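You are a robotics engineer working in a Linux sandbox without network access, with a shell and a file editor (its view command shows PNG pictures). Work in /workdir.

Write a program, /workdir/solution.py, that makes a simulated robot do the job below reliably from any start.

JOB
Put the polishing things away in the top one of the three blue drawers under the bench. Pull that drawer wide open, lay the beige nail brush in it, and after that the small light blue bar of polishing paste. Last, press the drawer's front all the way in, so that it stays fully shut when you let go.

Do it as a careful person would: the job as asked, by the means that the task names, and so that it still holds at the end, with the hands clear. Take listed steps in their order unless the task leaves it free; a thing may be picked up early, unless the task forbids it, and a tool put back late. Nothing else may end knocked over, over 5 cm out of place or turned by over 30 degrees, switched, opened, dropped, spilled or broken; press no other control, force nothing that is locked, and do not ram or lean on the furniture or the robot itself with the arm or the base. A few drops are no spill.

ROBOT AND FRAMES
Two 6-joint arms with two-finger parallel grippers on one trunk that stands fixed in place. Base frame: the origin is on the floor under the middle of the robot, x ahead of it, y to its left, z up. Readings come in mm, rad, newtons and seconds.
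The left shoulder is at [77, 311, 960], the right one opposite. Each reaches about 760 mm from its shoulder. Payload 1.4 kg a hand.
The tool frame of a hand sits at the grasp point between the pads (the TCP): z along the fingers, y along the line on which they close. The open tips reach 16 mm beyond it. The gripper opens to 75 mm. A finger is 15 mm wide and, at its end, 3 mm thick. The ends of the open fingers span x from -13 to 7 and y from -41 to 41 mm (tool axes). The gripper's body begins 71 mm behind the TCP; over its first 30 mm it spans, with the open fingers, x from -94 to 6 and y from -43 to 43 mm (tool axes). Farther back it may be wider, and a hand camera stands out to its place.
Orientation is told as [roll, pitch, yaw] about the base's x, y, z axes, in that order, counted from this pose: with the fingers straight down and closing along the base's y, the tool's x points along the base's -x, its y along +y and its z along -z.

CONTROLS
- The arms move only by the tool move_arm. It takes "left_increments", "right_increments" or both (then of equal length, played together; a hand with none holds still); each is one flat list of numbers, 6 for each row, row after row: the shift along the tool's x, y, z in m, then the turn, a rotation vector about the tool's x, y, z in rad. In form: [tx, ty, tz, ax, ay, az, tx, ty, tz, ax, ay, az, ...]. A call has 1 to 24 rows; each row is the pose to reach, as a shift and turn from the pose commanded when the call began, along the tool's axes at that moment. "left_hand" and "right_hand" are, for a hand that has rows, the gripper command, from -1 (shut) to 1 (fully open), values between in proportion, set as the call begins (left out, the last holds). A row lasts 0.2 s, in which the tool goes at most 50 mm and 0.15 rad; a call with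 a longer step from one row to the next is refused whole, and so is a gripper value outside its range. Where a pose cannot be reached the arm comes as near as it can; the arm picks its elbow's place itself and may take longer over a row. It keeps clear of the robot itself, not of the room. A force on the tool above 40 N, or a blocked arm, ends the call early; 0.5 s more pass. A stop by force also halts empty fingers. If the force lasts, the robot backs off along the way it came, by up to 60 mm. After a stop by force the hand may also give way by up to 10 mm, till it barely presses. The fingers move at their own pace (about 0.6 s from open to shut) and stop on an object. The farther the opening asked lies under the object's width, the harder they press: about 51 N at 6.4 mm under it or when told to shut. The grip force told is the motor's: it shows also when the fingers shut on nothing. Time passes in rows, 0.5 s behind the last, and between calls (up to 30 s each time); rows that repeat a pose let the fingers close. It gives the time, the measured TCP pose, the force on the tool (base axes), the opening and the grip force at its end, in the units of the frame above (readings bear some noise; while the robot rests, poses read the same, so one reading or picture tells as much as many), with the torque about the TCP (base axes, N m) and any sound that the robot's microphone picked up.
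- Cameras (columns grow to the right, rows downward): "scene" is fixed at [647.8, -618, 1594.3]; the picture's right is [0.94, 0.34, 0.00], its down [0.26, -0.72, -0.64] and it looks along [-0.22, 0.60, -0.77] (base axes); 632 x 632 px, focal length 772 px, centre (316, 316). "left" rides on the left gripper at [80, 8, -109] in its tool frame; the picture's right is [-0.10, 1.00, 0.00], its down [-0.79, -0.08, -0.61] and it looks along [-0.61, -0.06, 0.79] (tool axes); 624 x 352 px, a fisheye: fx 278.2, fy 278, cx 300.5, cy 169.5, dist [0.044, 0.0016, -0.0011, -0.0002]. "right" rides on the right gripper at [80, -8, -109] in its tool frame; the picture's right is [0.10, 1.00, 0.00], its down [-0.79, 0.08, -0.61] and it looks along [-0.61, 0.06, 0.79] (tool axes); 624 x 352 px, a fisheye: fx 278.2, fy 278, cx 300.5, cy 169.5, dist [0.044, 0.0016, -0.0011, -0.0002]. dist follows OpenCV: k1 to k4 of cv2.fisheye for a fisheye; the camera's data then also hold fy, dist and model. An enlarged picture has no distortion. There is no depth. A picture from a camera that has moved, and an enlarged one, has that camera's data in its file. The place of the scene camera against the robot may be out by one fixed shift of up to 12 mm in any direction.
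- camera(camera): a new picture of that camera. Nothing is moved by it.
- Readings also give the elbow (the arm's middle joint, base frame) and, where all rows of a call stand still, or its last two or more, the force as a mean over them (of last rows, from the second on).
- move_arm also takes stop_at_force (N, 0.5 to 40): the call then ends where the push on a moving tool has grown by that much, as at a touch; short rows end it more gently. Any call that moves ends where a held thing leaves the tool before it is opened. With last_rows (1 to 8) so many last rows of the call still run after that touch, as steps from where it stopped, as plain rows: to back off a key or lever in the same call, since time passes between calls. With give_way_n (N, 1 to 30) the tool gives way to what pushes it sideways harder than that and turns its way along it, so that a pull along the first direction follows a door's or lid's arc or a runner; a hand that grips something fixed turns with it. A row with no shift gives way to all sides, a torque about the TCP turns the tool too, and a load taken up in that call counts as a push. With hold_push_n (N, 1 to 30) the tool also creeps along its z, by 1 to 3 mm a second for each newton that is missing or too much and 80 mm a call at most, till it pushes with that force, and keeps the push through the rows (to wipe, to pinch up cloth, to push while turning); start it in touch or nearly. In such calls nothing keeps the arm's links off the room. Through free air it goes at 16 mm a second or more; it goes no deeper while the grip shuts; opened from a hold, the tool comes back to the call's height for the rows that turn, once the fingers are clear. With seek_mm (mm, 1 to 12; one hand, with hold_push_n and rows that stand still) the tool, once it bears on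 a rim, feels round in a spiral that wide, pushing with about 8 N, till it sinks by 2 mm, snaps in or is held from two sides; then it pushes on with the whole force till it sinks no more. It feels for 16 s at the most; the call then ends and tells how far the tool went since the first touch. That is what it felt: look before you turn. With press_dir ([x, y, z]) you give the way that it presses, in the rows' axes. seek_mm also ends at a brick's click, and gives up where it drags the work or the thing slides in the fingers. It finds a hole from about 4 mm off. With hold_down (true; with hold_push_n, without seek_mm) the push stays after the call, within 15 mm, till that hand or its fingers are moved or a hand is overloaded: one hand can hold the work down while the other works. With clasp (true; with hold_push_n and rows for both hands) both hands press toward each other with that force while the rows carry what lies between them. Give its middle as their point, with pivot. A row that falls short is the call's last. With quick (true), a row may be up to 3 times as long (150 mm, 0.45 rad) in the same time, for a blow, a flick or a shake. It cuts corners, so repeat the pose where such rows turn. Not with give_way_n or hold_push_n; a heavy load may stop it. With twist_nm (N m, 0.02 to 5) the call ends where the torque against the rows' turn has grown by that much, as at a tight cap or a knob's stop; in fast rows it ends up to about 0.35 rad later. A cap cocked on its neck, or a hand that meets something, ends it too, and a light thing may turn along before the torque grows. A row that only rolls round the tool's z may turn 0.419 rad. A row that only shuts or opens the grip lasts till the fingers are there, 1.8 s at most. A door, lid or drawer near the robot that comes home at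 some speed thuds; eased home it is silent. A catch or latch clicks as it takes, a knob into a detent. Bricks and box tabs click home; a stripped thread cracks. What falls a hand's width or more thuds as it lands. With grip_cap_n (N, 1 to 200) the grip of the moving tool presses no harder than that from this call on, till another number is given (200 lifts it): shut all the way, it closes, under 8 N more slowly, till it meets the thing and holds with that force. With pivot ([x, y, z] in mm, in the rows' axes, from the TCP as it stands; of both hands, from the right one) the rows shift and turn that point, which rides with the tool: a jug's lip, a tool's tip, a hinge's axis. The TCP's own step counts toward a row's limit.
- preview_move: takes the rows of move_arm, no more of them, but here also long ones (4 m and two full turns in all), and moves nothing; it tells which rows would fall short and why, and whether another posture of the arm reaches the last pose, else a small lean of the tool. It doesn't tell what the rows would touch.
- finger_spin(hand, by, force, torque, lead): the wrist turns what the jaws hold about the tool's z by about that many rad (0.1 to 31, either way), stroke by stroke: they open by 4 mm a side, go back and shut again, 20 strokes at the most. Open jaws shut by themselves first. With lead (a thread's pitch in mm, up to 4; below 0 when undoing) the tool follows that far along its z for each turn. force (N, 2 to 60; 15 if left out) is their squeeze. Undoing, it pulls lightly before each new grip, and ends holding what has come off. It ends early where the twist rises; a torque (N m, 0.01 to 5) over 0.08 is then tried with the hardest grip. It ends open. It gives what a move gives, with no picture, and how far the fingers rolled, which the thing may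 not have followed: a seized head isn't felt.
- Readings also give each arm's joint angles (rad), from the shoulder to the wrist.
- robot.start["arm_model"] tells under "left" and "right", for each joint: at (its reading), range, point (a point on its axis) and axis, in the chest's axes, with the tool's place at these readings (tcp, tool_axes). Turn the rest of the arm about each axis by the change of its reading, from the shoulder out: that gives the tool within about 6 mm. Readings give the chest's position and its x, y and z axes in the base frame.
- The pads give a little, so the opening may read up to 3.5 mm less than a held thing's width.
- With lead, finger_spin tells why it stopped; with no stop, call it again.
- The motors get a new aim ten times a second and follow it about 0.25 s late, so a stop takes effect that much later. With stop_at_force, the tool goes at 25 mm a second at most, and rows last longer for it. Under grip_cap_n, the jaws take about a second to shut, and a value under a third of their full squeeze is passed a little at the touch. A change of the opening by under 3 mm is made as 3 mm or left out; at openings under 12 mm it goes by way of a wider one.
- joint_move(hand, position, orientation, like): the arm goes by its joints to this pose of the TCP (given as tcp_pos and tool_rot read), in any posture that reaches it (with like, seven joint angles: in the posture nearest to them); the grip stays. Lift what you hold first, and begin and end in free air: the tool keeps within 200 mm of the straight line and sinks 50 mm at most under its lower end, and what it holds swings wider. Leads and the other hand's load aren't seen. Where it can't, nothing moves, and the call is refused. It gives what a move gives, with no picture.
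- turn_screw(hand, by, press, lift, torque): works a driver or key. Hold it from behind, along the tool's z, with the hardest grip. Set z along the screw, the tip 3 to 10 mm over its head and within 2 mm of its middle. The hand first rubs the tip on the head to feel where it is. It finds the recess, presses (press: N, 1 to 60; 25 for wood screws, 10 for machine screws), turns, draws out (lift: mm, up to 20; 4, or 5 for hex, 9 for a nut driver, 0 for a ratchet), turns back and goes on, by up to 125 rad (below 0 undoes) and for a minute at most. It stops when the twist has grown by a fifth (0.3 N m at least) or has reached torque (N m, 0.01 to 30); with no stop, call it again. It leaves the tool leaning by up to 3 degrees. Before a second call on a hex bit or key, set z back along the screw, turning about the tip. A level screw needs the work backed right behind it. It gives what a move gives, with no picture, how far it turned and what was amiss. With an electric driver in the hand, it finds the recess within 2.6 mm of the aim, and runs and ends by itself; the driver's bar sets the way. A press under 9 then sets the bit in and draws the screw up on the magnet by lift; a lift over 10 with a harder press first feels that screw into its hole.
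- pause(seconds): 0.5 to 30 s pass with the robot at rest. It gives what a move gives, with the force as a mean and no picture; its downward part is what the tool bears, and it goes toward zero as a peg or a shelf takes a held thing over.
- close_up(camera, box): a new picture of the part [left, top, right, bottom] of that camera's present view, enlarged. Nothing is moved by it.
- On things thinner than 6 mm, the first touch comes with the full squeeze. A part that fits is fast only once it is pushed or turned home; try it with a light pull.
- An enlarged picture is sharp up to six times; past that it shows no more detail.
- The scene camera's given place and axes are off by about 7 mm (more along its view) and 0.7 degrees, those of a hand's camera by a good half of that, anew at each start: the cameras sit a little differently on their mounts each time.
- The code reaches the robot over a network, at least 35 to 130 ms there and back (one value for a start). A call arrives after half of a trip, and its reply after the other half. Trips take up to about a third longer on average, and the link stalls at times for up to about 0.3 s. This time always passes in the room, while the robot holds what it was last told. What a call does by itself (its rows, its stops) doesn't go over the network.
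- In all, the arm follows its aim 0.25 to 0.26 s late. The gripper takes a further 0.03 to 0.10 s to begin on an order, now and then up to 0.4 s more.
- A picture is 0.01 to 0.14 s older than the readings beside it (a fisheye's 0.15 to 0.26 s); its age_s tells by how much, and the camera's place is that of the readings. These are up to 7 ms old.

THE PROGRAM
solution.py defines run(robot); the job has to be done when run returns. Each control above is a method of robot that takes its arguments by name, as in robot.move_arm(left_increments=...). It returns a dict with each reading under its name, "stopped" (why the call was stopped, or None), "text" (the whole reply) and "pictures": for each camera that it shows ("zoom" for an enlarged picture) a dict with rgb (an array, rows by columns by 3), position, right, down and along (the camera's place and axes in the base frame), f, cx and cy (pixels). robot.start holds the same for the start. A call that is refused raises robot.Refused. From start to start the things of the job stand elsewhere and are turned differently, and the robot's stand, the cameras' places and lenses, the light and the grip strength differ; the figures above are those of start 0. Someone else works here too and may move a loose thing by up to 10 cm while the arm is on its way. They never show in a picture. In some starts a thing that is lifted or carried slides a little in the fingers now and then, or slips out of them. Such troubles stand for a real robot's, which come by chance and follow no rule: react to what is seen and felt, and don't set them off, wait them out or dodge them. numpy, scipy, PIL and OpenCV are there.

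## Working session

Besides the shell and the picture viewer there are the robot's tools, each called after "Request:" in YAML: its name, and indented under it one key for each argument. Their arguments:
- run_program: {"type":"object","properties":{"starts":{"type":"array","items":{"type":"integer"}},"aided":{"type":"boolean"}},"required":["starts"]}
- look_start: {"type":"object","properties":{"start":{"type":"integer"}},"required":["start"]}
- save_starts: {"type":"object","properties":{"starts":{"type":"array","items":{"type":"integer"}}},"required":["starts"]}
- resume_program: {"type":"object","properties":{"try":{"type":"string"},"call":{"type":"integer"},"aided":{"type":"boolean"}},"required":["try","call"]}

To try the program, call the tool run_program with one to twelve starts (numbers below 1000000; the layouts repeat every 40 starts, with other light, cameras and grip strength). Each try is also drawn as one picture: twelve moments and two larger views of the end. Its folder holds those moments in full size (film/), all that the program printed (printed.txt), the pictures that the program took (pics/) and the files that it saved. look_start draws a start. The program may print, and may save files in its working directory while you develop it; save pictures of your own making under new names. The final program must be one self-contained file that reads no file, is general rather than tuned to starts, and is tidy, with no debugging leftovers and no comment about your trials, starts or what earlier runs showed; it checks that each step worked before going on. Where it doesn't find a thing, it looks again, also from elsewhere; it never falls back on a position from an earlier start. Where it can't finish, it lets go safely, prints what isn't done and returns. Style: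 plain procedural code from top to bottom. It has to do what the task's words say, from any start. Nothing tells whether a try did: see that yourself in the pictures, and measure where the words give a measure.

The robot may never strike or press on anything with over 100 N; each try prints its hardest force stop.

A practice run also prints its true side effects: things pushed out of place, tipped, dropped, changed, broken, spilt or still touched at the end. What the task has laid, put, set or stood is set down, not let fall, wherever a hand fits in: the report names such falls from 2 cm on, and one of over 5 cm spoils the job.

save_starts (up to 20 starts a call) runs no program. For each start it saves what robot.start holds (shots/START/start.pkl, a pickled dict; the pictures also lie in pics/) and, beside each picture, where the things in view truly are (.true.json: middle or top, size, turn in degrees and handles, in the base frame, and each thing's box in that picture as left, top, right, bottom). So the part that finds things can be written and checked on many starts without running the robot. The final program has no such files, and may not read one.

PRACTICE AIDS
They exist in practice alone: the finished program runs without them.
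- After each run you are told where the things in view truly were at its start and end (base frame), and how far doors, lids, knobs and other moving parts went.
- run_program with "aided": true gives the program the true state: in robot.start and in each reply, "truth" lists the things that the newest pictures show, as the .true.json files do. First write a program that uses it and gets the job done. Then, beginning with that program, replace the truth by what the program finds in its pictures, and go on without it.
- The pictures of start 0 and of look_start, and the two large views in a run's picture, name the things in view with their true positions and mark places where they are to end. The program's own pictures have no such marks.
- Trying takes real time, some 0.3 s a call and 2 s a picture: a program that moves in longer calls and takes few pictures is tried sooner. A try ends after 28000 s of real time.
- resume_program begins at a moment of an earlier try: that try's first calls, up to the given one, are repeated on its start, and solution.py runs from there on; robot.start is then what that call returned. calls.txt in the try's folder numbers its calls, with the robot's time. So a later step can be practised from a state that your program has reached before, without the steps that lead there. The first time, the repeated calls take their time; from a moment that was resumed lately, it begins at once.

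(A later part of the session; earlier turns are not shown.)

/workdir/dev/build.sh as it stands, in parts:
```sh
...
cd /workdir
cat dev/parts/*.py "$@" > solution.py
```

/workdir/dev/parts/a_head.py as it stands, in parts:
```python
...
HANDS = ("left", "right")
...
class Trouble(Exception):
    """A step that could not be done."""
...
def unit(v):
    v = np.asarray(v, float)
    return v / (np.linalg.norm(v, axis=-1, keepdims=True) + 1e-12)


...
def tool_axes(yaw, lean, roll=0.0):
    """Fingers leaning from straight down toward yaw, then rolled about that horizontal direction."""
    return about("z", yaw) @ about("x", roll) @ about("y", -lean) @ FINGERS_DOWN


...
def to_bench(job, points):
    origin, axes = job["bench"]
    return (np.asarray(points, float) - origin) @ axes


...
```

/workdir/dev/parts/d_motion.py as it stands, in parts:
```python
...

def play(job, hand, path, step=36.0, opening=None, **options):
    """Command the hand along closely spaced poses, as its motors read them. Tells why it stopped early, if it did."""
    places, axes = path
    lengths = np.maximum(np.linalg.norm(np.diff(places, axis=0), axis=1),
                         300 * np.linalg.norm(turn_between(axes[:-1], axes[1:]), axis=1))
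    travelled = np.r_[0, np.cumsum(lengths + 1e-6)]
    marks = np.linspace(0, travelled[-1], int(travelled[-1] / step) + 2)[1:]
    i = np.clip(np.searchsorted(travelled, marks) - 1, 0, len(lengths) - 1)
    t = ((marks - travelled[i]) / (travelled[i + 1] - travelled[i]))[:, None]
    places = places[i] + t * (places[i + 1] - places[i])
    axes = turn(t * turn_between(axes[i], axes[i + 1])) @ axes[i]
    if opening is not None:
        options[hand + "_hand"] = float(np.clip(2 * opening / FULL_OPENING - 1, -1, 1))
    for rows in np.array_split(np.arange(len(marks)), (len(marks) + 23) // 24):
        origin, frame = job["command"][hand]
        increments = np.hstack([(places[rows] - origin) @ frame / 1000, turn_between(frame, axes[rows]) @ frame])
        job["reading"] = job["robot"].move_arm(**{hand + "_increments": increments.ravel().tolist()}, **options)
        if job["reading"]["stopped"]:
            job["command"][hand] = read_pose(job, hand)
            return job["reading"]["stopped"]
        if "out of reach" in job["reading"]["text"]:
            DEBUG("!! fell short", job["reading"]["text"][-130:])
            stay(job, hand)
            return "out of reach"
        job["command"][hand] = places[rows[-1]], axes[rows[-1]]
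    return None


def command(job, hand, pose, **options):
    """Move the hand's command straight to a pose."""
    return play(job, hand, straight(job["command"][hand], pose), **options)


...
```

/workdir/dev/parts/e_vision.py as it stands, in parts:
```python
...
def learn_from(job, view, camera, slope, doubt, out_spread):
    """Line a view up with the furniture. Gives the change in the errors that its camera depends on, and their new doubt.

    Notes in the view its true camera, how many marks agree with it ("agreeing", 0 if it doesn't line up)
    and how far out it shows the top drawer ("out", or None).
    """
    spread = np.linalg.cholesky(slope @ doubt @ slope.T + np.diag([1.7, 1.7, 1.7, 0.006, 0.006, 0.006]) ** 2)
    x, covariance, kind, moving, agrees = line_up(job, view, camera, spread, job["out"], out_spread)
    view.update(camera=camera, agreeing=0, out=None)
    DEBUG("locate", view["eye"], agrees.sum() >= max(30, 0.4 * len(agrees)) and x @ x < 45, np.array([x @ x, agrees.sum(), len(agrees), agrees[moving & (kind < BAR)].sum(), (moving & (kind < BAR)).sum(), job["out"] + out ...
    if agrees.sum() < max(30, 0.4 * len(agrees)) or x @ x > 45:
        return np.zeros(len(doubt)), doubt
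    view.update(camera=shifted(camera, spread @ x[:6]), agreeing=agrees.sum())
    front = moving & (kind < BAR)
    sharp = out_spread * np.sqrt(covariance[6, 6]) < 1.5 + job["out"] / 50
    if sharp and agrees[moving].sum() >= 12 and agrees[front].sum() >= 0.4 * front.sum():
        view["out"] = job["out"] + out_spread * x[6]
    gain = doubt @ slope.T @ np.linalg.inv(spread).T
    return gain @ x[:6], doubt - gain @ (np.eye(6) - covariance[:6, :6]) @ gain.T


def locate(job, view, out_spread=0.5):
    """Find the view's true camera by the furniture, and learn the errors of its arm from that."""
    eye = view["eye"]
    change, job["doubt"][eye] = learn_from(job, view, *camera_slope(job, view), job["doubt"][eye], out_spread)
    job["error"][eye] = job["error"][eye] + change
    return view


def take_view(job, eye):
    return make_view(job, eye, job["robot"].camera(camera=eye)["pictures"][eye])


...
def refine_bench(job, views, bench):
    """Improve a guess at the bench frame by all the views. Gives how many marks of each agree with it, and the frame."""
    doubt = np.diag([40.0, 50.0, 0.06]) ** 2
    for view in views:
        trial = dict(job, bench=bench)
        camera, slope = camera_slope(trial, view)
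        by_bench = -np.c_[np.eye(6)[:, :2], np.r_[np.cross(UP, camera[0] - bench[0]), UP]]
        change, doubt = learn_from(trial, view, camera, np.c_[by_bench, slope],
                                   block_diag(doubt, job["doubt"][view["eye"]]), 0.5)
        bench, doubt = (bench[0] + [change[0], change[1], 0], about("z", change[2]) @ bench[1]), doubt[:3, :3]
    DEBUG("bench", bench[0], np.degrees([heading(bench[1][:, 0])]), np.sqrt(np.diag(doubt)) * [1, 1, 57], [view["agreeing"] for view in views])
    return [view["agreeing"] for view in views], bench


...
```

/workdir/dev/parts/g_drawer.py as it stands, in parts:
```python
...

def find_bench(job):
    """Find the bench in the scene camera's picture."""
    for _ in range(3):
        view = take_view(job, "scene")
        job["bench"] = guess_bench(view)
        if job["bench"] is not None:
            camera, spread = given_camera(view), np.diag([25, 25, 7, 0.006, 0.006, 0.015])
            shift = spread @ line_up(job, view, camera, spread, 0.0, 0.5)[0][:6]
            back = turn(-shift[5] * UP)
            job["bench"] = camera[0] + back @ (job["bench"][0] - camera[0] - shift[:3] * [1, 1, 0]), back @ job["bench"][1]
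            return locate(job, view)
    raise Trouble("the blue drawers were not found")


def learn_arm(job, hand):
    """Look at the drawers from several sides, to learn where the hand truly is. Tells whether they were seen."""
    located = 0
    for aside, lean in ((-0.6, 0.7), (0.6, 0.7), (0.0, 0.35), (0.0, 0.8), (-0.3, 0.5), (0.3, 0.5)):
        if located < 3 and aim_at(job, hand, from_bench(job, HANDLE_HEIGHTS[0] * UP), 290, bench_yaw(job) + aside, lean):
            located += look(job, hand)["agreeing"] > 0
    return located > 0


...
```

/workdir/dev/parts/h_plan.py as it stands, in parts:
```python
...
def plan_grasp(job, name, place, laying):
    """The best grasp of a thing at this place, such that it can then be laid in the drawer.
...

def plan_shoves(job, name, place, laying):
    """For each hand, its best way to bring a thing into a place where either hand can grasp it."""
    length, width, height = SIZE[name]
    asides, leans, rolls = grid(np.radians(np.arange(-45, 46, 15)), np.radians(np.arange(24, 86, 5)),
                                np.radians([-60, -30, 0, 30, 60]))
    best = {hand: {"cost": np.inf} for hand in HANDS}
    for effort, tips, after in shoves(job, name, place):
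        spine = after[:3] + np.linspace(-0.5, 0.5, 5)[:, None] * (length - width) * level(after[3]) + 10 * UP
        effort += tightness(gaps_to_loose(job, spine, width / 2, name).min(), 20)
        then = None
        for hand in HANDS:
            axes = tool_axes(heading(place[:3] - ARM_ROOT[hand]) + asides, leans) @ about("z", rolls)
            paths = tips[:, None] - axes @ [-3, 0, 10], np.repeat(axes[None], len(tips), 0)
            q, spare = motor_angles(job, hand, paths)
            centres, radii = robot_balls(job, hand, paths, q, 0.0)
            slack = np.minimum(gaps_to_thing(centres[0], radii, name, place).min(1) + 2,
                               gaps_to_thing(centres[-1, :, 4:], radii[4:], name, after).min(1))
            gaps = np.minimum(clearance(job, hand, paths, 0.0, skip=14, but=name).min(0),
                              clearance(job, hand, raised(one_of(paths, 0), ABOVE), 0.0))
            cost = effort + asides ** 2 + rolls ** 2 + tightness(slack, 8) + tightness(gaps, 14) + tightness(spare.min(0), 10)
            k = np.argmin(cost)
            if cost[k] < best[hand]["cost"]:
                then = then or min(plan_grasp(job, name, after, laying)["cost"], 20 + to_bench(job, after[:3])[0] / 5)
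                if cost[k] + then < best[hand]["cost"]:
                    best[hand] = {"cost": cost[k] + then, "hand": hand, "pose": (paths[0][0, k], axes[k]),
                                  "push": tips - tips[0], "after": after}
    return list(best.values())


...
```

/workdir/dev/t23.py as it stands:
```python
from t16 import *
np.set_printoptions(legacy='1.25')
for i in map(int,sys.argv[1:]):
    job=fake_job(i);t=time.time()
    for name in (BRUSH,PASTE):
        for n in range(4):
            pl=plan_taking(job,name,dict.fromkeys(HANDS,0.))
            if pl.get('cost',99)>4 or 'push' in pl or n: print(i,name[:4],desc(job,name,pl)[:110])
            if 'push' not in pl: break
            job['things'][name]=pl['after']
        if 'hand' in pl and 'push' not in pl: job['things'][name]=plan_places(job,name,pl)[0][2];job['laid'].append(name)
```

```bash
cd /workdir; python3 - <<'E'
def sub(f,a,b,n=1):
    p='dev/parts/'+f;s=open(p).read();assert s.count(a)==n,(f,a,s.count(a));open(p,'w').write(s.replace(a,b))
s=open('dev/parts/g_drawer.py').read()
a=s.index('def find_bench');b=s.index('def learn_arm')
s=s[:a]+'''def find_bench(job):
    """Find the bench in the pictures of all cameras. If they leave a doubt, turn the hands where they are and look again."""
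    for yaw in (-0.7, 0.7, 0.0, None):
        views = [take_view(job, eye) for eye in ("right", "scene", "left")]
        fits = [refine_bench(job, views, guess) for guess in map(guess_bench, views) if guess is not None]
        agreeing, bench = max(fits, key=lambda pair: pair[0], default=(0, None))
        if agreeing >= 150:
            job["bench"] = bench
            for view in views:
                locate(job, view)
            return
        for hand in HANDS if yaw is not None else ():
            command(job, hand, (job["command"][hand][0], tool_axes(yaw, 0.2)))
    raise Trouble("the blue drawers were not found")


'''+s[b:]
s=s.replace('''    for yaw in (-0.7, 0.7, 0.0, None):
        views''','''    for yaw in (None, -0.7, 0.7, 0.0):
        if yaw is not None:
            for hand in HANDS:
                command(job, hand, (job["command"][hand][0], tool_axes(yaw, 0.2)))
        views''').replace('''        for hand in HANDS if yaw is not None else ():
            command(job, hand, (job["command"][hand][0], tool_axes(yaw, 0.2)))
''','')
open('dev/parts/g_drawer.py','w').write(s)
sub('e_vision.py','''    return [view["agreeing"] for view in views], bench''','''    return sum(view["agreeing"] for view in views), bench''')
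sub('e_vision.py','how many marks of each agree','how many marks agree')
sub('d_motion.py','step=36.0','step=26.0')
sub('h_plan.py','''def plan_shoves(job''','''def cost_after_shove(job, name, place, after, laying):
    """How hard it will be to grasp a shoved thing, which may slide a little farther than planned."""
    costs = []
    for overshoot in (0.0, 15.0):
        end = after + np.r_[overshoot * unit((after - place)[:3]), 0]
        costs.append(min(plan_grasp(job, name, end, laying)["cost"], 20 + to_bench(job, end[:3])[0] / 5))
    return np.mean(costs)


def plan_shoves(job''')
sub('h_plan.py','''then or min(plan_grasp(job, name, after, laying)["cost"], 20 + to_bench(job, after[:3])[0] / 5)''','''then or cost_after_shove(job, name, place, after, laying)''')
E
cd dev; (python3 t23.py 0 1 2 3 4 5 6 7 8 9 > /tmp/a.txt & python3 t23.py 10 11 12 13 14 15 16 17 18 19 > /tmp/b.txt; wait); cat /tmp/a.txt /tmp/b.txt; cd ..; dev/build.sh dev/logwrap.py
```

```text
1 nail PUSH left cost 8.4 [26.8 11.9  0.   0.6]
1 nail left  cost  4.2 lean  76 skew   8 along -15
1 bar  left  cost  6.2 lean  68 skew  16 along   0
2 nail PUSH left cost 4.3 [ 34.  -21.3   0.   -0.9]
2 nail right cost  1.1 lean  72 skew   0 along  -8
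6 nail PUSH left cost 8.0 [  4.1 -17.7   0.    0.4]
6 nail right cost  5.2 lean  64 skew  16 along -38
7 bar  PUSH left cost 11.1 [-90.  40.   0.   0.]
7 bar  left  cost  3.6 lean  60 skew -32 along   0
8 bar  PUSH left cost 3.4 [-29.2   4.6   0.   -0.9]
8 bar  right cost  0.5 lean  56 skew   0 along  -6
10 nail left  cost  8.8 lean  72 skew  24 along -30
10 bar  left  cost  5.1 lean  64 skew  32 along   0
12 nail left  cost  4.8 lean  56 skew  16 along -30
13 nail left  cost 12.3 lean  52 skew -32 along -23
14 nail left  cost 13.7 lean  52 skew  24 along -15
14 bar  PUSH left cost 3.2 [-28.   -9.6   0.   -0.9]
14 bar  right cost  0.2 lean  52 skew   0 along   0
19 nail PUSH left cost 3.9 [ 33.3 -22.5   0.   -0.9]
19 nail right cost  0.6 lean  64 skew   0 along  -8
```

```bash
cd /workdir; ls; cat dev/build.sh dev/final.sh; wc -l dev/parts/*; ls runs | tail -5
```

```text
dev
pics
runs
shots
solution.py
start0
summ.py
#!/bin/bash
# usage: build.sh [extra files...]
cd /workdir
cat dev/parts/*.py "$@" > solution.py
#!/bin/bash
# the program without its debugging lines -> $1 (default solution.py)
cd /workdir; out=${1:-solution.py}
cat dev/parts/*.py | grep -v '^ *DEBUG(' > $out
python3 -m py_compile $out; grep -n "DEBUG\|TRUTH\|OUT(" $out
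  133 dev/parts/a_head.py
   89 dev/parts/b_kin.py
   89 dev/parts/c_clear.py
  172 dev/parts/d_motion.py
  358 dev/parts/e_vision.py
  157 dev/parts/f_things.py
  197 dev/parts/g_drawer.py
  209 dev/parts/h_plan.py
  268 dev/parts/i_move.py
 1672 total
018_start131
018_start52
018_start53
018_start55
018_start59
```

```bash
cd /workdir; cat dev/parts/a_head* dev/parts/b_kin* dev/parts/c_clear* dev/parts/d_motion*
```

```text
"""Put the nail brush and the bar of polishing paste away in the top drawer.

Lengths are in mm and angles in rad. A pose is a pair (position, 3 x 3 axes).
The bench frame has its origin on the floor under the shut top handle, with
x into the bench, y to the left along its edge and z up.
"""
from contextlib import suppress

import cv2
import numpy as np
from scipy.linalg import block_diag
from scipy.ndimage import distance_transform_edt, map_coordinates
from scipy.spatial.transform import Rotation

UP = np.array([0.0, 0.0, 1.0])
FINGERS_DOWN = np.diag([-1.0, 1.0, -1.0])
HANDS = ("left", "right")
SIDE = {"left": 1.0, "right": -1.0}

# The arms. Joints: swing, shoulder, elbow, wrist pitch, wrist yaw, wrist roll.
ARM_ROOT = {"left": np.array([60.0, 300.0, 960.0]), "right": np.array([60.0, -300.0, 960.0])}
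SHOULDER, UPPER_ARM, WRIST_LINK, TOOL_LENGTH, TOOL_OFFSET = 20.0, 264.0, 74.0, 166.3, 44.0
FOREARM, FOREARM_BEND = np.hypot(245.0, 60.0), np.arctan2(60.0, 245.0)
JOINT_LOW = np.array([-2.4, -1.4, 0.0, -1.5, -1.5, -2.02])
JOINT_HIGH = np.array([2.4, 2.03, 2.95, 1.5, 1.5, 2.02])
FULL_OPENING = 75.0
ABOVE = 60.0
FIRM_GRIP, LIGHT_GRIP = 20.0, 4.0

# The robot's table, column and mast, as boxes (low corner, high corner) in the base frame.
ROBOT_BODY = [((-200, -440, 800), (165, 440, 860)), ((-80, -80, 0), (80, 80, 800)), ((-200, -120, 860), (60, 120, 1500))]

# The furniture, in the bench frame.
BENCH_TOP, BENCH_UNDERSIDE, BENCH_EDGE, BENCH_END, BENCH_CLEAR = 780.0, 749.0, -13.0, -250.0, 255.0
FRONT_FACE, FRONT_BACK, FRONT_HALF, FRONT_TOP, FRONT_SEAM, FRONT_FOOT = 33.0, 51.0, 202.0, 697.0, 570.0, 83.0
HANDLE_HEIGHTS, HANDLE_HALF, HANDLE_RADIUS = (648.0, 512.0, 306.0), 61.0, 5.0
DRAWER_FLOOR, DRAWER_RIM, DRAWER_HALF, DRAWER_BACK, DRAWER_TRAVEL = 579.0, 677.0, 177.0, 373.0, 320.0
DRAWER_SPOTS = np.moveaxis(np.mgrid[70:321:5, -160:161:5, 579:580][..., 0], 0, -1).astype(float)
CONTENTS_HEIGHT = 20.0

# The things: length, width and height.
BRUSH, PASTE = "nail brush", "bar of polishing paste"
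SIZE = {BRUSH: (95.0, 36.0, 34.0), PASTE: (70.0, 25.0, 18.0)}

# By so many pixels a thing's colour spreads beyond its outline.
COLOUR_BLEED = 0.7

# The costs of a move: one that needs no preparing, one that is still worth making, and the worst that is made at all.
EASY, FAIR, WORST = 5.0, 12.0, 50.0


class Trouble(Exception):
    """A step that could not be done."""


# ---------------------------------------------------------------- geometry

def unit(v):
    v = np.asarray(v, float)
    return v / (np.linalg.norm(v, axis=-1, keepdims=True) + 1e-12)


def turn(rotvec):
    """The matrix of a rotation vector (or of many)."""
    return Rotation.from_rotvec(np.reshape(rotvec, (-1, 3))).as_matrix().reshape(np.shape(rotvec) + (3,))


def about(axis, angle):
    """The matrix that turns by an angle (or by many) about the x, y or z axis."""
    return turn(np.multiply.outer(angle, np.eye(3)["xyz".index(axis)]))


def turn_between(a, b):
    """The rotation vector, in base axes, that takes axes a to axes b."""
    return Rotation.from_matrix(b @ np.swapaxes(a, -1, -2)).as_rotvec()


def level(yaw):
    """The horizontal direction with this yaw."""
    yaw = np.asarray(yaw, float)
    return np.stack([np.cos(yaw), np.sin(yaw), 0 * yaw], -1)


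def heading(direction):
    """The yaw of a direction."""
    return np.arctan2(direction[1], direction[0])


def tool_axes(yaw, lean, roll=0.0):
    """Fingers leaning from straight down toward yaw, then rolled about that horizontal direction."""
    return about("z", yaw) @ about("x", roll) @ about("y", -lean) @ FINGERS_DOWN


def grid(*ranges):
    """Every combination of the ranges, as flat arrays."""
    return [a.ravel() for a in np.meshgrid(*ranges, indexing="ij")]


def straight(a, b, step=8.0):
    """Closely spaced poses from pose a to pose b, both included."""
    w = turn_between(a[1], b[1])
    count = int(max(np.linalg.norm(b[0] - a[0]), 300 * np.linalg.norm(w)) / step) + 2
    t = np.linspace(0, 1, count)[:, None]
    return a[0] + t * (b[0] - a[0]), turn(t * w) @ a[1]


def to_bench(job, points):
    origin, axes = job["bench"]
    return (np.asarray(points, float) - origin) @ axes


def from_bench(job, points):
    origin, axes = job["bench"]
    return origin + np.asarray(points, float) @ axes.T


def bench_yaw(job):
    return heading(job["bench"][1][:, 0])


def solve(residuals, x, noise):
    """Fit x, whose parts are likely to lie within 1 of zero, so that the residuals vanish. Outliers count little.

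    Gives x and its covariance.
    """
    steps = np.eye(len(x))
    for _ in range(8):
        r = residuals(x)
        slope = np.stack([residuals(x + 1e-4 * step) - r for step in steps], 1) / 1e-4
        weighted = slope.T / (noise ** 2 + r ** 2) / 3
        covariance = np.linalg.inv(weighted @ slope + steps)
        x = x - covariance @ (weighted @ r + x)
    return x, covariance

# -------------------------------------------------------------- kinematics

def arm_points(hand, q):
    """The tool's pose and the arm's joints for joint angles q (or for many of them)."""
    swing, shoulder, elbow, pitch, yaw, roll = np.moveaxis(np.asarray(q), -1, 0)[..., None]
    out = level(swing[..., 0])

    def ahead(angle):
        return out * np.sin(angle) + UP * np.cos(angle)

    total = shoulder + elbow + pitch
    at_shoulder = ARM_ROOT[hand] + SHOULDER * out
    at_elbow = at_shoulder + UPPER_ARM * ahead(shoulder)
    at_pitch = at_elbow + FOREARM * ahead(shoulder + elbow - FOREARM_BEND)
    at_wrist = at_pitch + WRIST_LINK * ahead(total)
    inward = ahead(total + np.pi / 2)
    z = ahead(total) * np.cos(yaw) + np.cross(UP, out) * np.sin(yaw)
    x = inward * np.cos(roll) + np.cross(z, inward) * np.sin(roll)
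    pose = at_wrist + TOOL_LENGTH * z + TOOL_OFFSET * x, np.stack([x, np.cross(z, x), z], -1)
    forearm_start = at_pitch - 245.0 * ahead(shoulder + elbow)
    return pose, (at_shoulder, at_elbow, forearm_start, at_pitch, at_wrist, at_wrist - 62.0 * inward)


def joint_angles(hand, pose, offsets=0.0):
    """Joint angles for a pose (or many), and the reach to spare, which is negative where it can't be taken."""
    x, z = pose[1][..., 0], pose[1][..., 2]
    wrist = pose[0] - TOOL_LENGTH * z - TOOL_OFFSET * x - ARM_ROOT[hand]
    swing = np.arctan2(wrist[..., 1], wrist[..., 0])
    out = level(swing)
    total = (np.arctan2((z * out).sum(-1), z[..., 2]) + 0.5) % (2 * np.pi) - 0.5
    far = np.hypot(wrist[..., 0], wrist[..., 1]) - SHOULDER - WRIST_LINK * np.sin(total)
    high = wrist[..., 2] - WRIST_LINK * np.cos(total)
    span = np.hypot(far, high)
    bend = np.arccos(np.clip((span ** 2 - UPPER_ARM ** 2 - FOREARM ** 2) / (2 * UPPER_ARM * FOREARM), -1, 1))
    shoulder = np.arctan2(far, high) - np.arctan2(FOREARM * np.sin(bend), UPPER_ARM + FOREARM * np.cos(bend))
    elbow = bend + FOREARM_BEND
    yaw = np.arcsin(np.clip((z * np.cross(UP, out)).sum(-1), -1, 1))
    inward = out * np.cos(total)[..., None] - UP * np.sin(total)[..., None]
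    roll = np.arctan2((np.cross(inward, x) * z).sum(-1), (inward * x).sum(-1))
    q = np.stack([swing, shoulder, elbow, total - shoulder - elbow, yaw, roll], -1) - offsets
    in_range = 150 * np.minimum(q - JOINT_LOW, JOINT_HIGH - q).min(-1)
    return q, np.minimum(UPPER_ARM + FOREARM - span, in_range)


# An arm's error has 15 parts: the offsets of its three wrist joints, a shift and a turn of the whole arm
# about the cabinet, and a shift and a turn of its camera. The scene camera's error has the last six only.
ARM_ERROR = np.array([0.035, 0.025, 0.05, 16, 16, 6, 0.007, 0.007, 0.015, 1.5, 1.5, 1.5, 0.005, 0.005, 0.005])
SCENE_ERROR = np.array([10, 10, 10, 0.01, 0.01, 0.01])


def pose_at(job, hand, q, error=None):
    """Where the hand truly is when its motors read these joint angles."""
    error = job["error"][hand] if error is None else error
    place, axes = arm_points(hand, q + np.r_[0, 0, 0, error[:3]])[0]
    cabinet, tilt = from_bench(job, FRONT_TOP * UP), turn(error[6:9])
    return cabinet + (place - cabinet) @ tilt.T + error[3:6], tilt @ axes


def as_true(job, hand, pose, error=None):
    """Where the hand truly is when its motors read this pose."""
    return pose_at(job, hand, joint_angles(hand, pose)[0], error)


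def motor_angles(job, hand, pose):
    """The joint angles that the motors read at a true pose (or many), and the reach to spare."""
    error = job["error"][hand]
    cabinet, tilt = from_bench(job, FRONT_TOP * UP), turn(error[6:9])
    return joint_angles(hand, (cabinet + (pose[0] - error[3:6] - cabinet) @ tilt, tilt.T @ pose[1]),
                        np.r_[0, 0, 0, error[:3]])


def as_read(job, hand, pose):
    """The pose that the motors read at a true pose (or many)."""
    return arm_points(hand, motor_angles(job, hand, pose)[0])[0]


def read_pose(job, hand):
    reading = job["reading"]
    return (np.array(reading[hand + "_tcp_pos"], float),
            Rotation.from_euler("xyz", reading[hand + "_tool_rot"]).as_matrix() @ FINGERS_DOWN)


def true_pose(job, hand):
    return as_true(job, hand, read_pose(job, hand))


def opening_of(job, hand):
    return job["reading"][hand + "_gripper_width"]

# --------------------------------------------------------------- clearance

def robot_balls(job, hand, pose, q, opening):
    """Balls that cover the hand and the arm: centres and radii. The first four are the fingertips."""
    w = opening / 2
    fingers = [(-3, w + 2, 10, 6), (-6, w + 3, -4, 9), (-9, w + 7, -22, 12), (-28, w + 3, -14, 8),
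               (-7, w + 11, -46, 14), (-48, w + 6, -38, 13), (-85, w + 4, -50, 11)]
    balls = [(x, s * y, z, r) for x, y, z, r in fingers for s in (-1, 1)]
    balls += [(x, y, -82, 16) for x in (-9, -44, -79) for y in (-29, 29)]
    balls += [(-44, 0, -120, 32), (-44, 0, -160, 33), (87, 8 * SIDE[hand], -118, 18)]
    balls += [(x, 5 * SIDE[hand], -118, 9) for x in (10, 35, 60)]
    balls = np.array(balls, float)
    centres = pose[0][..., None, :] + balls[:, :3] @ np.swapaxes(pose[1], -1, -2)
    shoulder, elbow, forearm, pitch, wrist, motor = arm_points(hand, q)[1]
    links = [motor, pitch, (pitch + wrist) / 2, elbow, (shoulder + elbow) / 2]
    links += [forearm + t * (pitch - forearm) for t in (0.1, 0.4, 0.7)]
    return (np.concatenate([centres, np.stack(links, -2) + job["error"][hand][3:6]], -2),
            np.r_[balls[:, 3], 40, 42, 40, 45, 34, 36, 36, 36])


def furniture_boxes(out):
    """The furniture as boxes in the bench frame, with the top drawer so far out."""
    boxes = [((BENCH_EDGE, BENCH_END, BENCH_UNDERSIDE), (700, 1200, BENCH_TOP)),
             ((FRONT_FACE, BENCH_END, 0), (700, 1200, FRONT_SEAM)),
             ((FRONT_FACE, BENCH_END, FRONT_TOP), (700, 1200, BENCH_UNDERSIDE)),
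             ((FRONT_FACE - out, -FRONT_HALF, FRONT_SEAM), (FRONT_BACK - out, FRONT_HALF, FRONT_TOP)),
             ((-HANDLE_RADIUS, -66, 0), (FRONT_FACE, 66, HANDLE_HEIGHTS[1] + HANDLE_RADIUS)),
             ((BENCH_CLEAR, BENCH_END, BENCH_TOP), (700, 1200, BENCH_TOP + 35)),
             ((320, BENCH_END, BENCH_TOP), (700, 1200, 1300))]
    if out > 20:
        front, back = FRONT_BACK - out, DRAWER_BACK - out
        boxes += [((front, -DRAWER_HALF - 8, FRONT_SEAM), (back, DRAWER_HALF + 8, DRAWER_FLOOR)),
                  ((front, -DRAWER_HALF - 8, FRONT_SEAM), (back, -DRAWER_HALF, DRAWER_RIM)),
                  ((front, DRAWER_HALF, FRONT_SEAM), (back, DRAWER_HALF + 8, DRAWER_RIM))]
    return boxes


def gaps_to_boxes(points, radii, boxes):
    """For each ball, its gap to the nearest box; negative inside one."""
    gaps, parts = 1e4, np.ascontiguousarray(np.moveaxis(points, -1, 0))
    for corners in boxes:
        outside = np.array([np.maximum(low - part, part - high) for part, low, high in zip(parts, *corners)])
        gaps = np.minimum(gaps, np.sqrt((np.maximum(outside, 0) ** 2).sum(0)) + np.minimum(outside.max(0), 0))
    return gaps - radii


def own_boxes(job, hand):
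    """The robot's body and the other arm in its resting place, where they truly are."""
    near, far = sorted(-SIDE[hand] * np.array([250.0, 650.0]))
    return np.array(ROBOT_BODY + [((-100, near, 860), (330, far, 1400))]) + job["error"][hand][3:6]


def gaps_to_thing(points, radii, name, place):
    """For each ball, its gap to a thing that lies at this place (x, y, z, yaw)."""
    length, width, height = SIZE[name]
    box = (-length / 2, -width / 2, 0), (length / 2, width / 2, height)
    return gaps_to_boxes((points - place[:3]) @ about("z", place[3]), radii, [box])


def gaps_to_contents(job, points, radii):
    """For each ball, its gap to what lay in the drawer when it was opened."""
    on_bench = to_bench(job, points)
    cells = (on_bench[..., :2] + [job["out"], 0] - DRAWER_SPOTS[0, 0, :2]) / 5
    room = 5 * distance_transform_edt(~job["taken"]) if job["taken"].any() else np.full(job["taken"].shape, 200.0)
    aside = map_coordinates(room, np.moveaxis(cells, -1, 0), order=1, mode="nearest")
    return np.hypot(aside, np.maximum(on_bench[..., 2] - DRAWER_FLOOR - CONTENTS_HEIGHT, 0)) - radii


def gaps_to_loose(job, points, radii, but=None):
    """For each ball, its gap to the drawer's contents and to the things."""
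    gaps = gaps_to_contents(job, points, radii)
    for name, place in job["things"].items():
        if name != but:
            gaps = np.minimum(gaps, gaps_to_thing(points, radii, name, place))
    return gaps


def clearance(job, hand, pose, opening, out=None, skip=0, but=None):
    """The least gap that the arm would leave at a pose (or many); far below zero where it can't be taken.

    The first skip balls are meant to touch the furniture, and the thing named by but is meant to be touched.
    """
    q, spare = motor_angles(job, hand, pose)
    centres, radii = robot_balls(job, hand, pose, q, opening)
    gaps = np.minimum(gaps_to_boxes(centres, radii, own_boxes(job, hand)), gaps_to_loose(job, centres, radii, but))
    furniture = furniture_boxes(job["out"] if out is None else out)
    gaps = np.minimum(gaps.min(-1), gaps_to_boxes(to_bench(job, centres[..., skip:, :]), radii[skip:], furniture).min(-1))
    return np.where(spare > 0, gaps, spare - 100)

# ------------------------------------------------------------------ motion

def stay(job, hand):
    """Send the arm to the pose that it has. After a row that fell short, this makes its command known again."""
    reading, job["command"][hand] = job["reading"], read_pose(job, hand)
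    with suppress(job["robot"].Refused):
        job["reading"] = job["robot"].joint_move(hand=hand, position=reading[hand + "_tcp_pos"],
                                                 orientation=reading[hand + "_tool_rot"], like=reading[hand + "_joint angles"])


def play(job, hand, path, step=26.0, opening=None, **options):
    """Command the hand along closely spaced poses, as its motors read them. Tells why it stopped early, if it did."""
    places, axes = path
    lengths = np.maximum(np.linalg.norm(np.diff(places, axis=0), axis=1),
                         300 * np.linalg.norm(turn_between(axes[:-1], axes[1:]), axis=1))
    travelled = np.r_[0, np.cumsum(lengths + 1e-6)]
    marks = np.linspace(0, travelled[-1], int(travelled[-1] / step) + 2)[1:]
    i = np.clip(np.searchsorted(travelled, marks) - 1, 0, len(lengths) - 1)
    t = ((marks - travelled[i]) / (travelled[i + 1] - travelled[i]))[:, None]
    places = places[i] + t * (places[i + 1] - places[i])
    axes = turn(t * turn_between(axes[i], axes[i + 1])) @ axes[i]
    if opening is not None:
        options[hand + "_hand"] = float(np.clip(2 * opening / FULL_OPENING - 1, -1, 1))
    for rows in np.array_split(np.arange(len(marks)), (len(marks) + 23) // 24):
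        origin, frame = job["command"][hand]
        increments = np.hstack([(places[rows] - origin) @ frame / 1000, turn_between(frame, axes[rows]) @ frame])
        job["reading"] = job["robot"].move_arm(**{hand + "_increments": increments.ravel().tolist()}, **options)
        if job["reading"]["stopped"]:
            job["command"][hand] = read_pose(job, hand)
            return job["reading"]["stopped"]
        if "out of reach" in job["reading"]["text"]:
            DEBUG("!! fell short", job["reading"]["text"][-130:])
            stay(job, hand)
            return "out of reach"
        job["command"][hand] = places[rows[-1]], axes[rows[-1]]
    return None


def command(job, hand, pose, **options):
    """Move the hand's command straight to a pose."""
    return play(job, hand, straight(job["command"][hand], pose), **options)


def nudge(job, hand, shift=np.zeros(3), **options):
    """Shift the hand's command; with no shift, only the fingers move."""
    place, axes = job["command"][hand]
    return command(job, hand, (place + shift, axes), **options)


def follow(job, hand, path, **options):
    """Take the hand through free air along true poses that begin where it is."""
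    places, axes = as_read(job, hand, path)
    start, frame = job["command"][hand]
    fading = np.linspace(1, 0, len(places))[:, None]
    return play(job, hand, (places + fading * (start - places[0]), turn(fading * turn_between(axes[0], frame)) @ axes),
                **options)


def go_straight(job, hand, pose, step, **options):
    """Take the hand straight to a true pose. Tells why it stopped early, if it did."""
    return follow(job, hand, straight(true_pose(job, hand), pose), step=step, **options)


def settle(job, hand, pose, tolerance=3.0):
    """Make up for the joints' friction, until the hand rests close to a true pose."""
    target = as_read(job, hand, pose)
    for _ in range(4):
        place, axes = read_pose(job, hand)
        if np.linalg.norm(target[0] - place) < tolerance:
            break
        shift = np.clip(0.8 * (target[0] - place), -12, 12)
        spin = np.clip(0.5 * turn_between(axes, target[1]), -0.03, 0.03)
        if command(job, hand, (job["command"][hand][0] + shift, turn(spin) @ job["command"][hand][1])):
            break


def fall_height(job, points):
    """How far a thing would fall from these points; toward the edges of what would catch it, that counts as more."""
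    points = to_bench(job, points)
    flat = points * [1, 1, 0]
    bench = ((BENCH_EDGE + 25, BENCH_END, -1), (700, 1200, 1))
    drawer = ((FRONT_BACK - job["out"] + 60, 55 - DRAWER_HALF, -1), (700, DRAWER_HALF - 55, 1))
    under = np.where(points[..., 0] > BENCH_EDGE, BENCH_TOP, DRAWER_FLOOR)
    return points[..., 2] - under + 20 * np.maximum(gaps_to_boxes(flat, 0, [bench, drawer]), 0)


def find_way(job, hand, goal, opening, load=None):
    """Poses from where the hand is to a goal that keep clear of everything, or None.

    A load is balls in the tool frame, as centres and a radius. It is carried low, over the bench or the drawer.
    """
    first, last = (motor_angles(job, hand, pose)[0] for pose in (true_pose(job, hand), goal))
    t = np.linspace(0, 1, 50)[:, None]
    waves = np.sin(np.pi * t * np.arange(1, 5)) / np.arange(1, 5)

    def judge(bends):
        q = first + t * (last - first) + waves @ bends
        q[..., 2] = np.maximum(q[..., 2], min(first[2], last[2], 0.6))
        path = pose_at(job, hand, q)
        gaps = clearance(job, hand, path, opening)
        steps = np.linalg.norm(np.diff(path[0], axis=1, prepend=path[0][:, :1]), axis=-1)
        cost = steps.sum(1) + 150 * np.linalg.norm(np.diff(q, axis=1), axis=-1).sum(1)
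        if load is not None:
            centres = path[0][..., None, :] + load[0] @ np.swapaxes(path[1], -1, -2)
            to_furniture = gaps_to_boxes(to_bench(job, centres), load[1], furniture_boxes(job["out"]))
            gaps = np.minimum(gaps, np.minimum(to_furniture, gaps_to_loose(job, centres, load[1])).min(-1))
            cost += (steps * fall_height(job, centres.mean(-2))).sum(1) / 150
        gone = np.cumsum(steps, 1)
        needed = np.minimum(np.minimum(gaps[:, :1] + 0.15 * gone, gaps[:, -1:] + 0.15 * (gone[:, -1:] - gone)), 30)
        lack = np.maximum(needed - gaps, 0)
        return cost + 40 * lack.max(1) + 60 * lack.mean(1), lack.max(1), path

    chance = np.random.default_rng(0)
    for boldness in (0.2, 0.5, 0.9):
        best, spread = np.zeros((1, 4, 6)), boldness
        for _ in range(14):
            cost, lack, path = judge(best[:1])
            if lack[0] < 1 and load is None:
                break
            bends = np.vstack([best, best.mean(0) + spread * chance.normal(size=(50, 4, 6))])
            best = bends[np.argsort(judge(bends)[0])[:8]]
            spread = 0.4 * spread + 0.6 * best.std(0)
        if lack[0] < 10:
            return path[0][0], path[1][0]
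    return None


def travel(job, hand, goal, shut=False):
    """Bring the empty hand to a true pose. Tells whether it got there.

    Its fingers shut on the way, or else open once it is there.
    """
    for _ in range(2):
        path = find_way(job, hand, goal, opening_of(job, hand))
        if path is None:
            DEBUG("!! NO WAY", hand, to_bench(job, true_pose(job, hand)[0]), to_bench(job, goal[0]))
            return False
        if not follow(job, hand, path, opening=0 if shut else None):
            if not shut and opening_of(job, hand) < FULL_OPENING - 3:
                nudge(job, hand, opening=FULL_OPENING)
            return True
    return False


def relax(job, hand):
    """Command the pose that the hand has, so that it presses on nothing."""
    command(job, hand, read_pose(job, hand))


def backed_off(pose, distance):
    """The pose so far back along the fingers."""
    return pose[0] - distance * pose[1][..., 2], pose[1]


def back_off(job, hand):
    """Draw the hand straight back along its fingers, until it has room."""
    pose, opening = true_pose(job, hand), opening_of(job, hand)
    distance = max((70, 85, 100, 115), key=lambda d: min(clearance(job, hand, backed_off(pose, d), opening), 30))
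    nudge(job, hand, -distance * pose[1][:, 2], step=15)


def rest(job, hand):
    """Put the hand out of the way, on its own side."""
    goal = ARM_ROOT[hand] + [140, 170 * SIDE[hand], 50], tool_axes(0.9 * SIDE[hand], 0.0)
    if np.linalg.norm(true_pose(job, hand)[0] - goal[0]) > 30 and not travel(job, hand, goal):
        raise Trouble("the %s hand has no clear way back" % hand)


def rest_both(job):
    for hand in HANDS:
        rest(job, hand)
```

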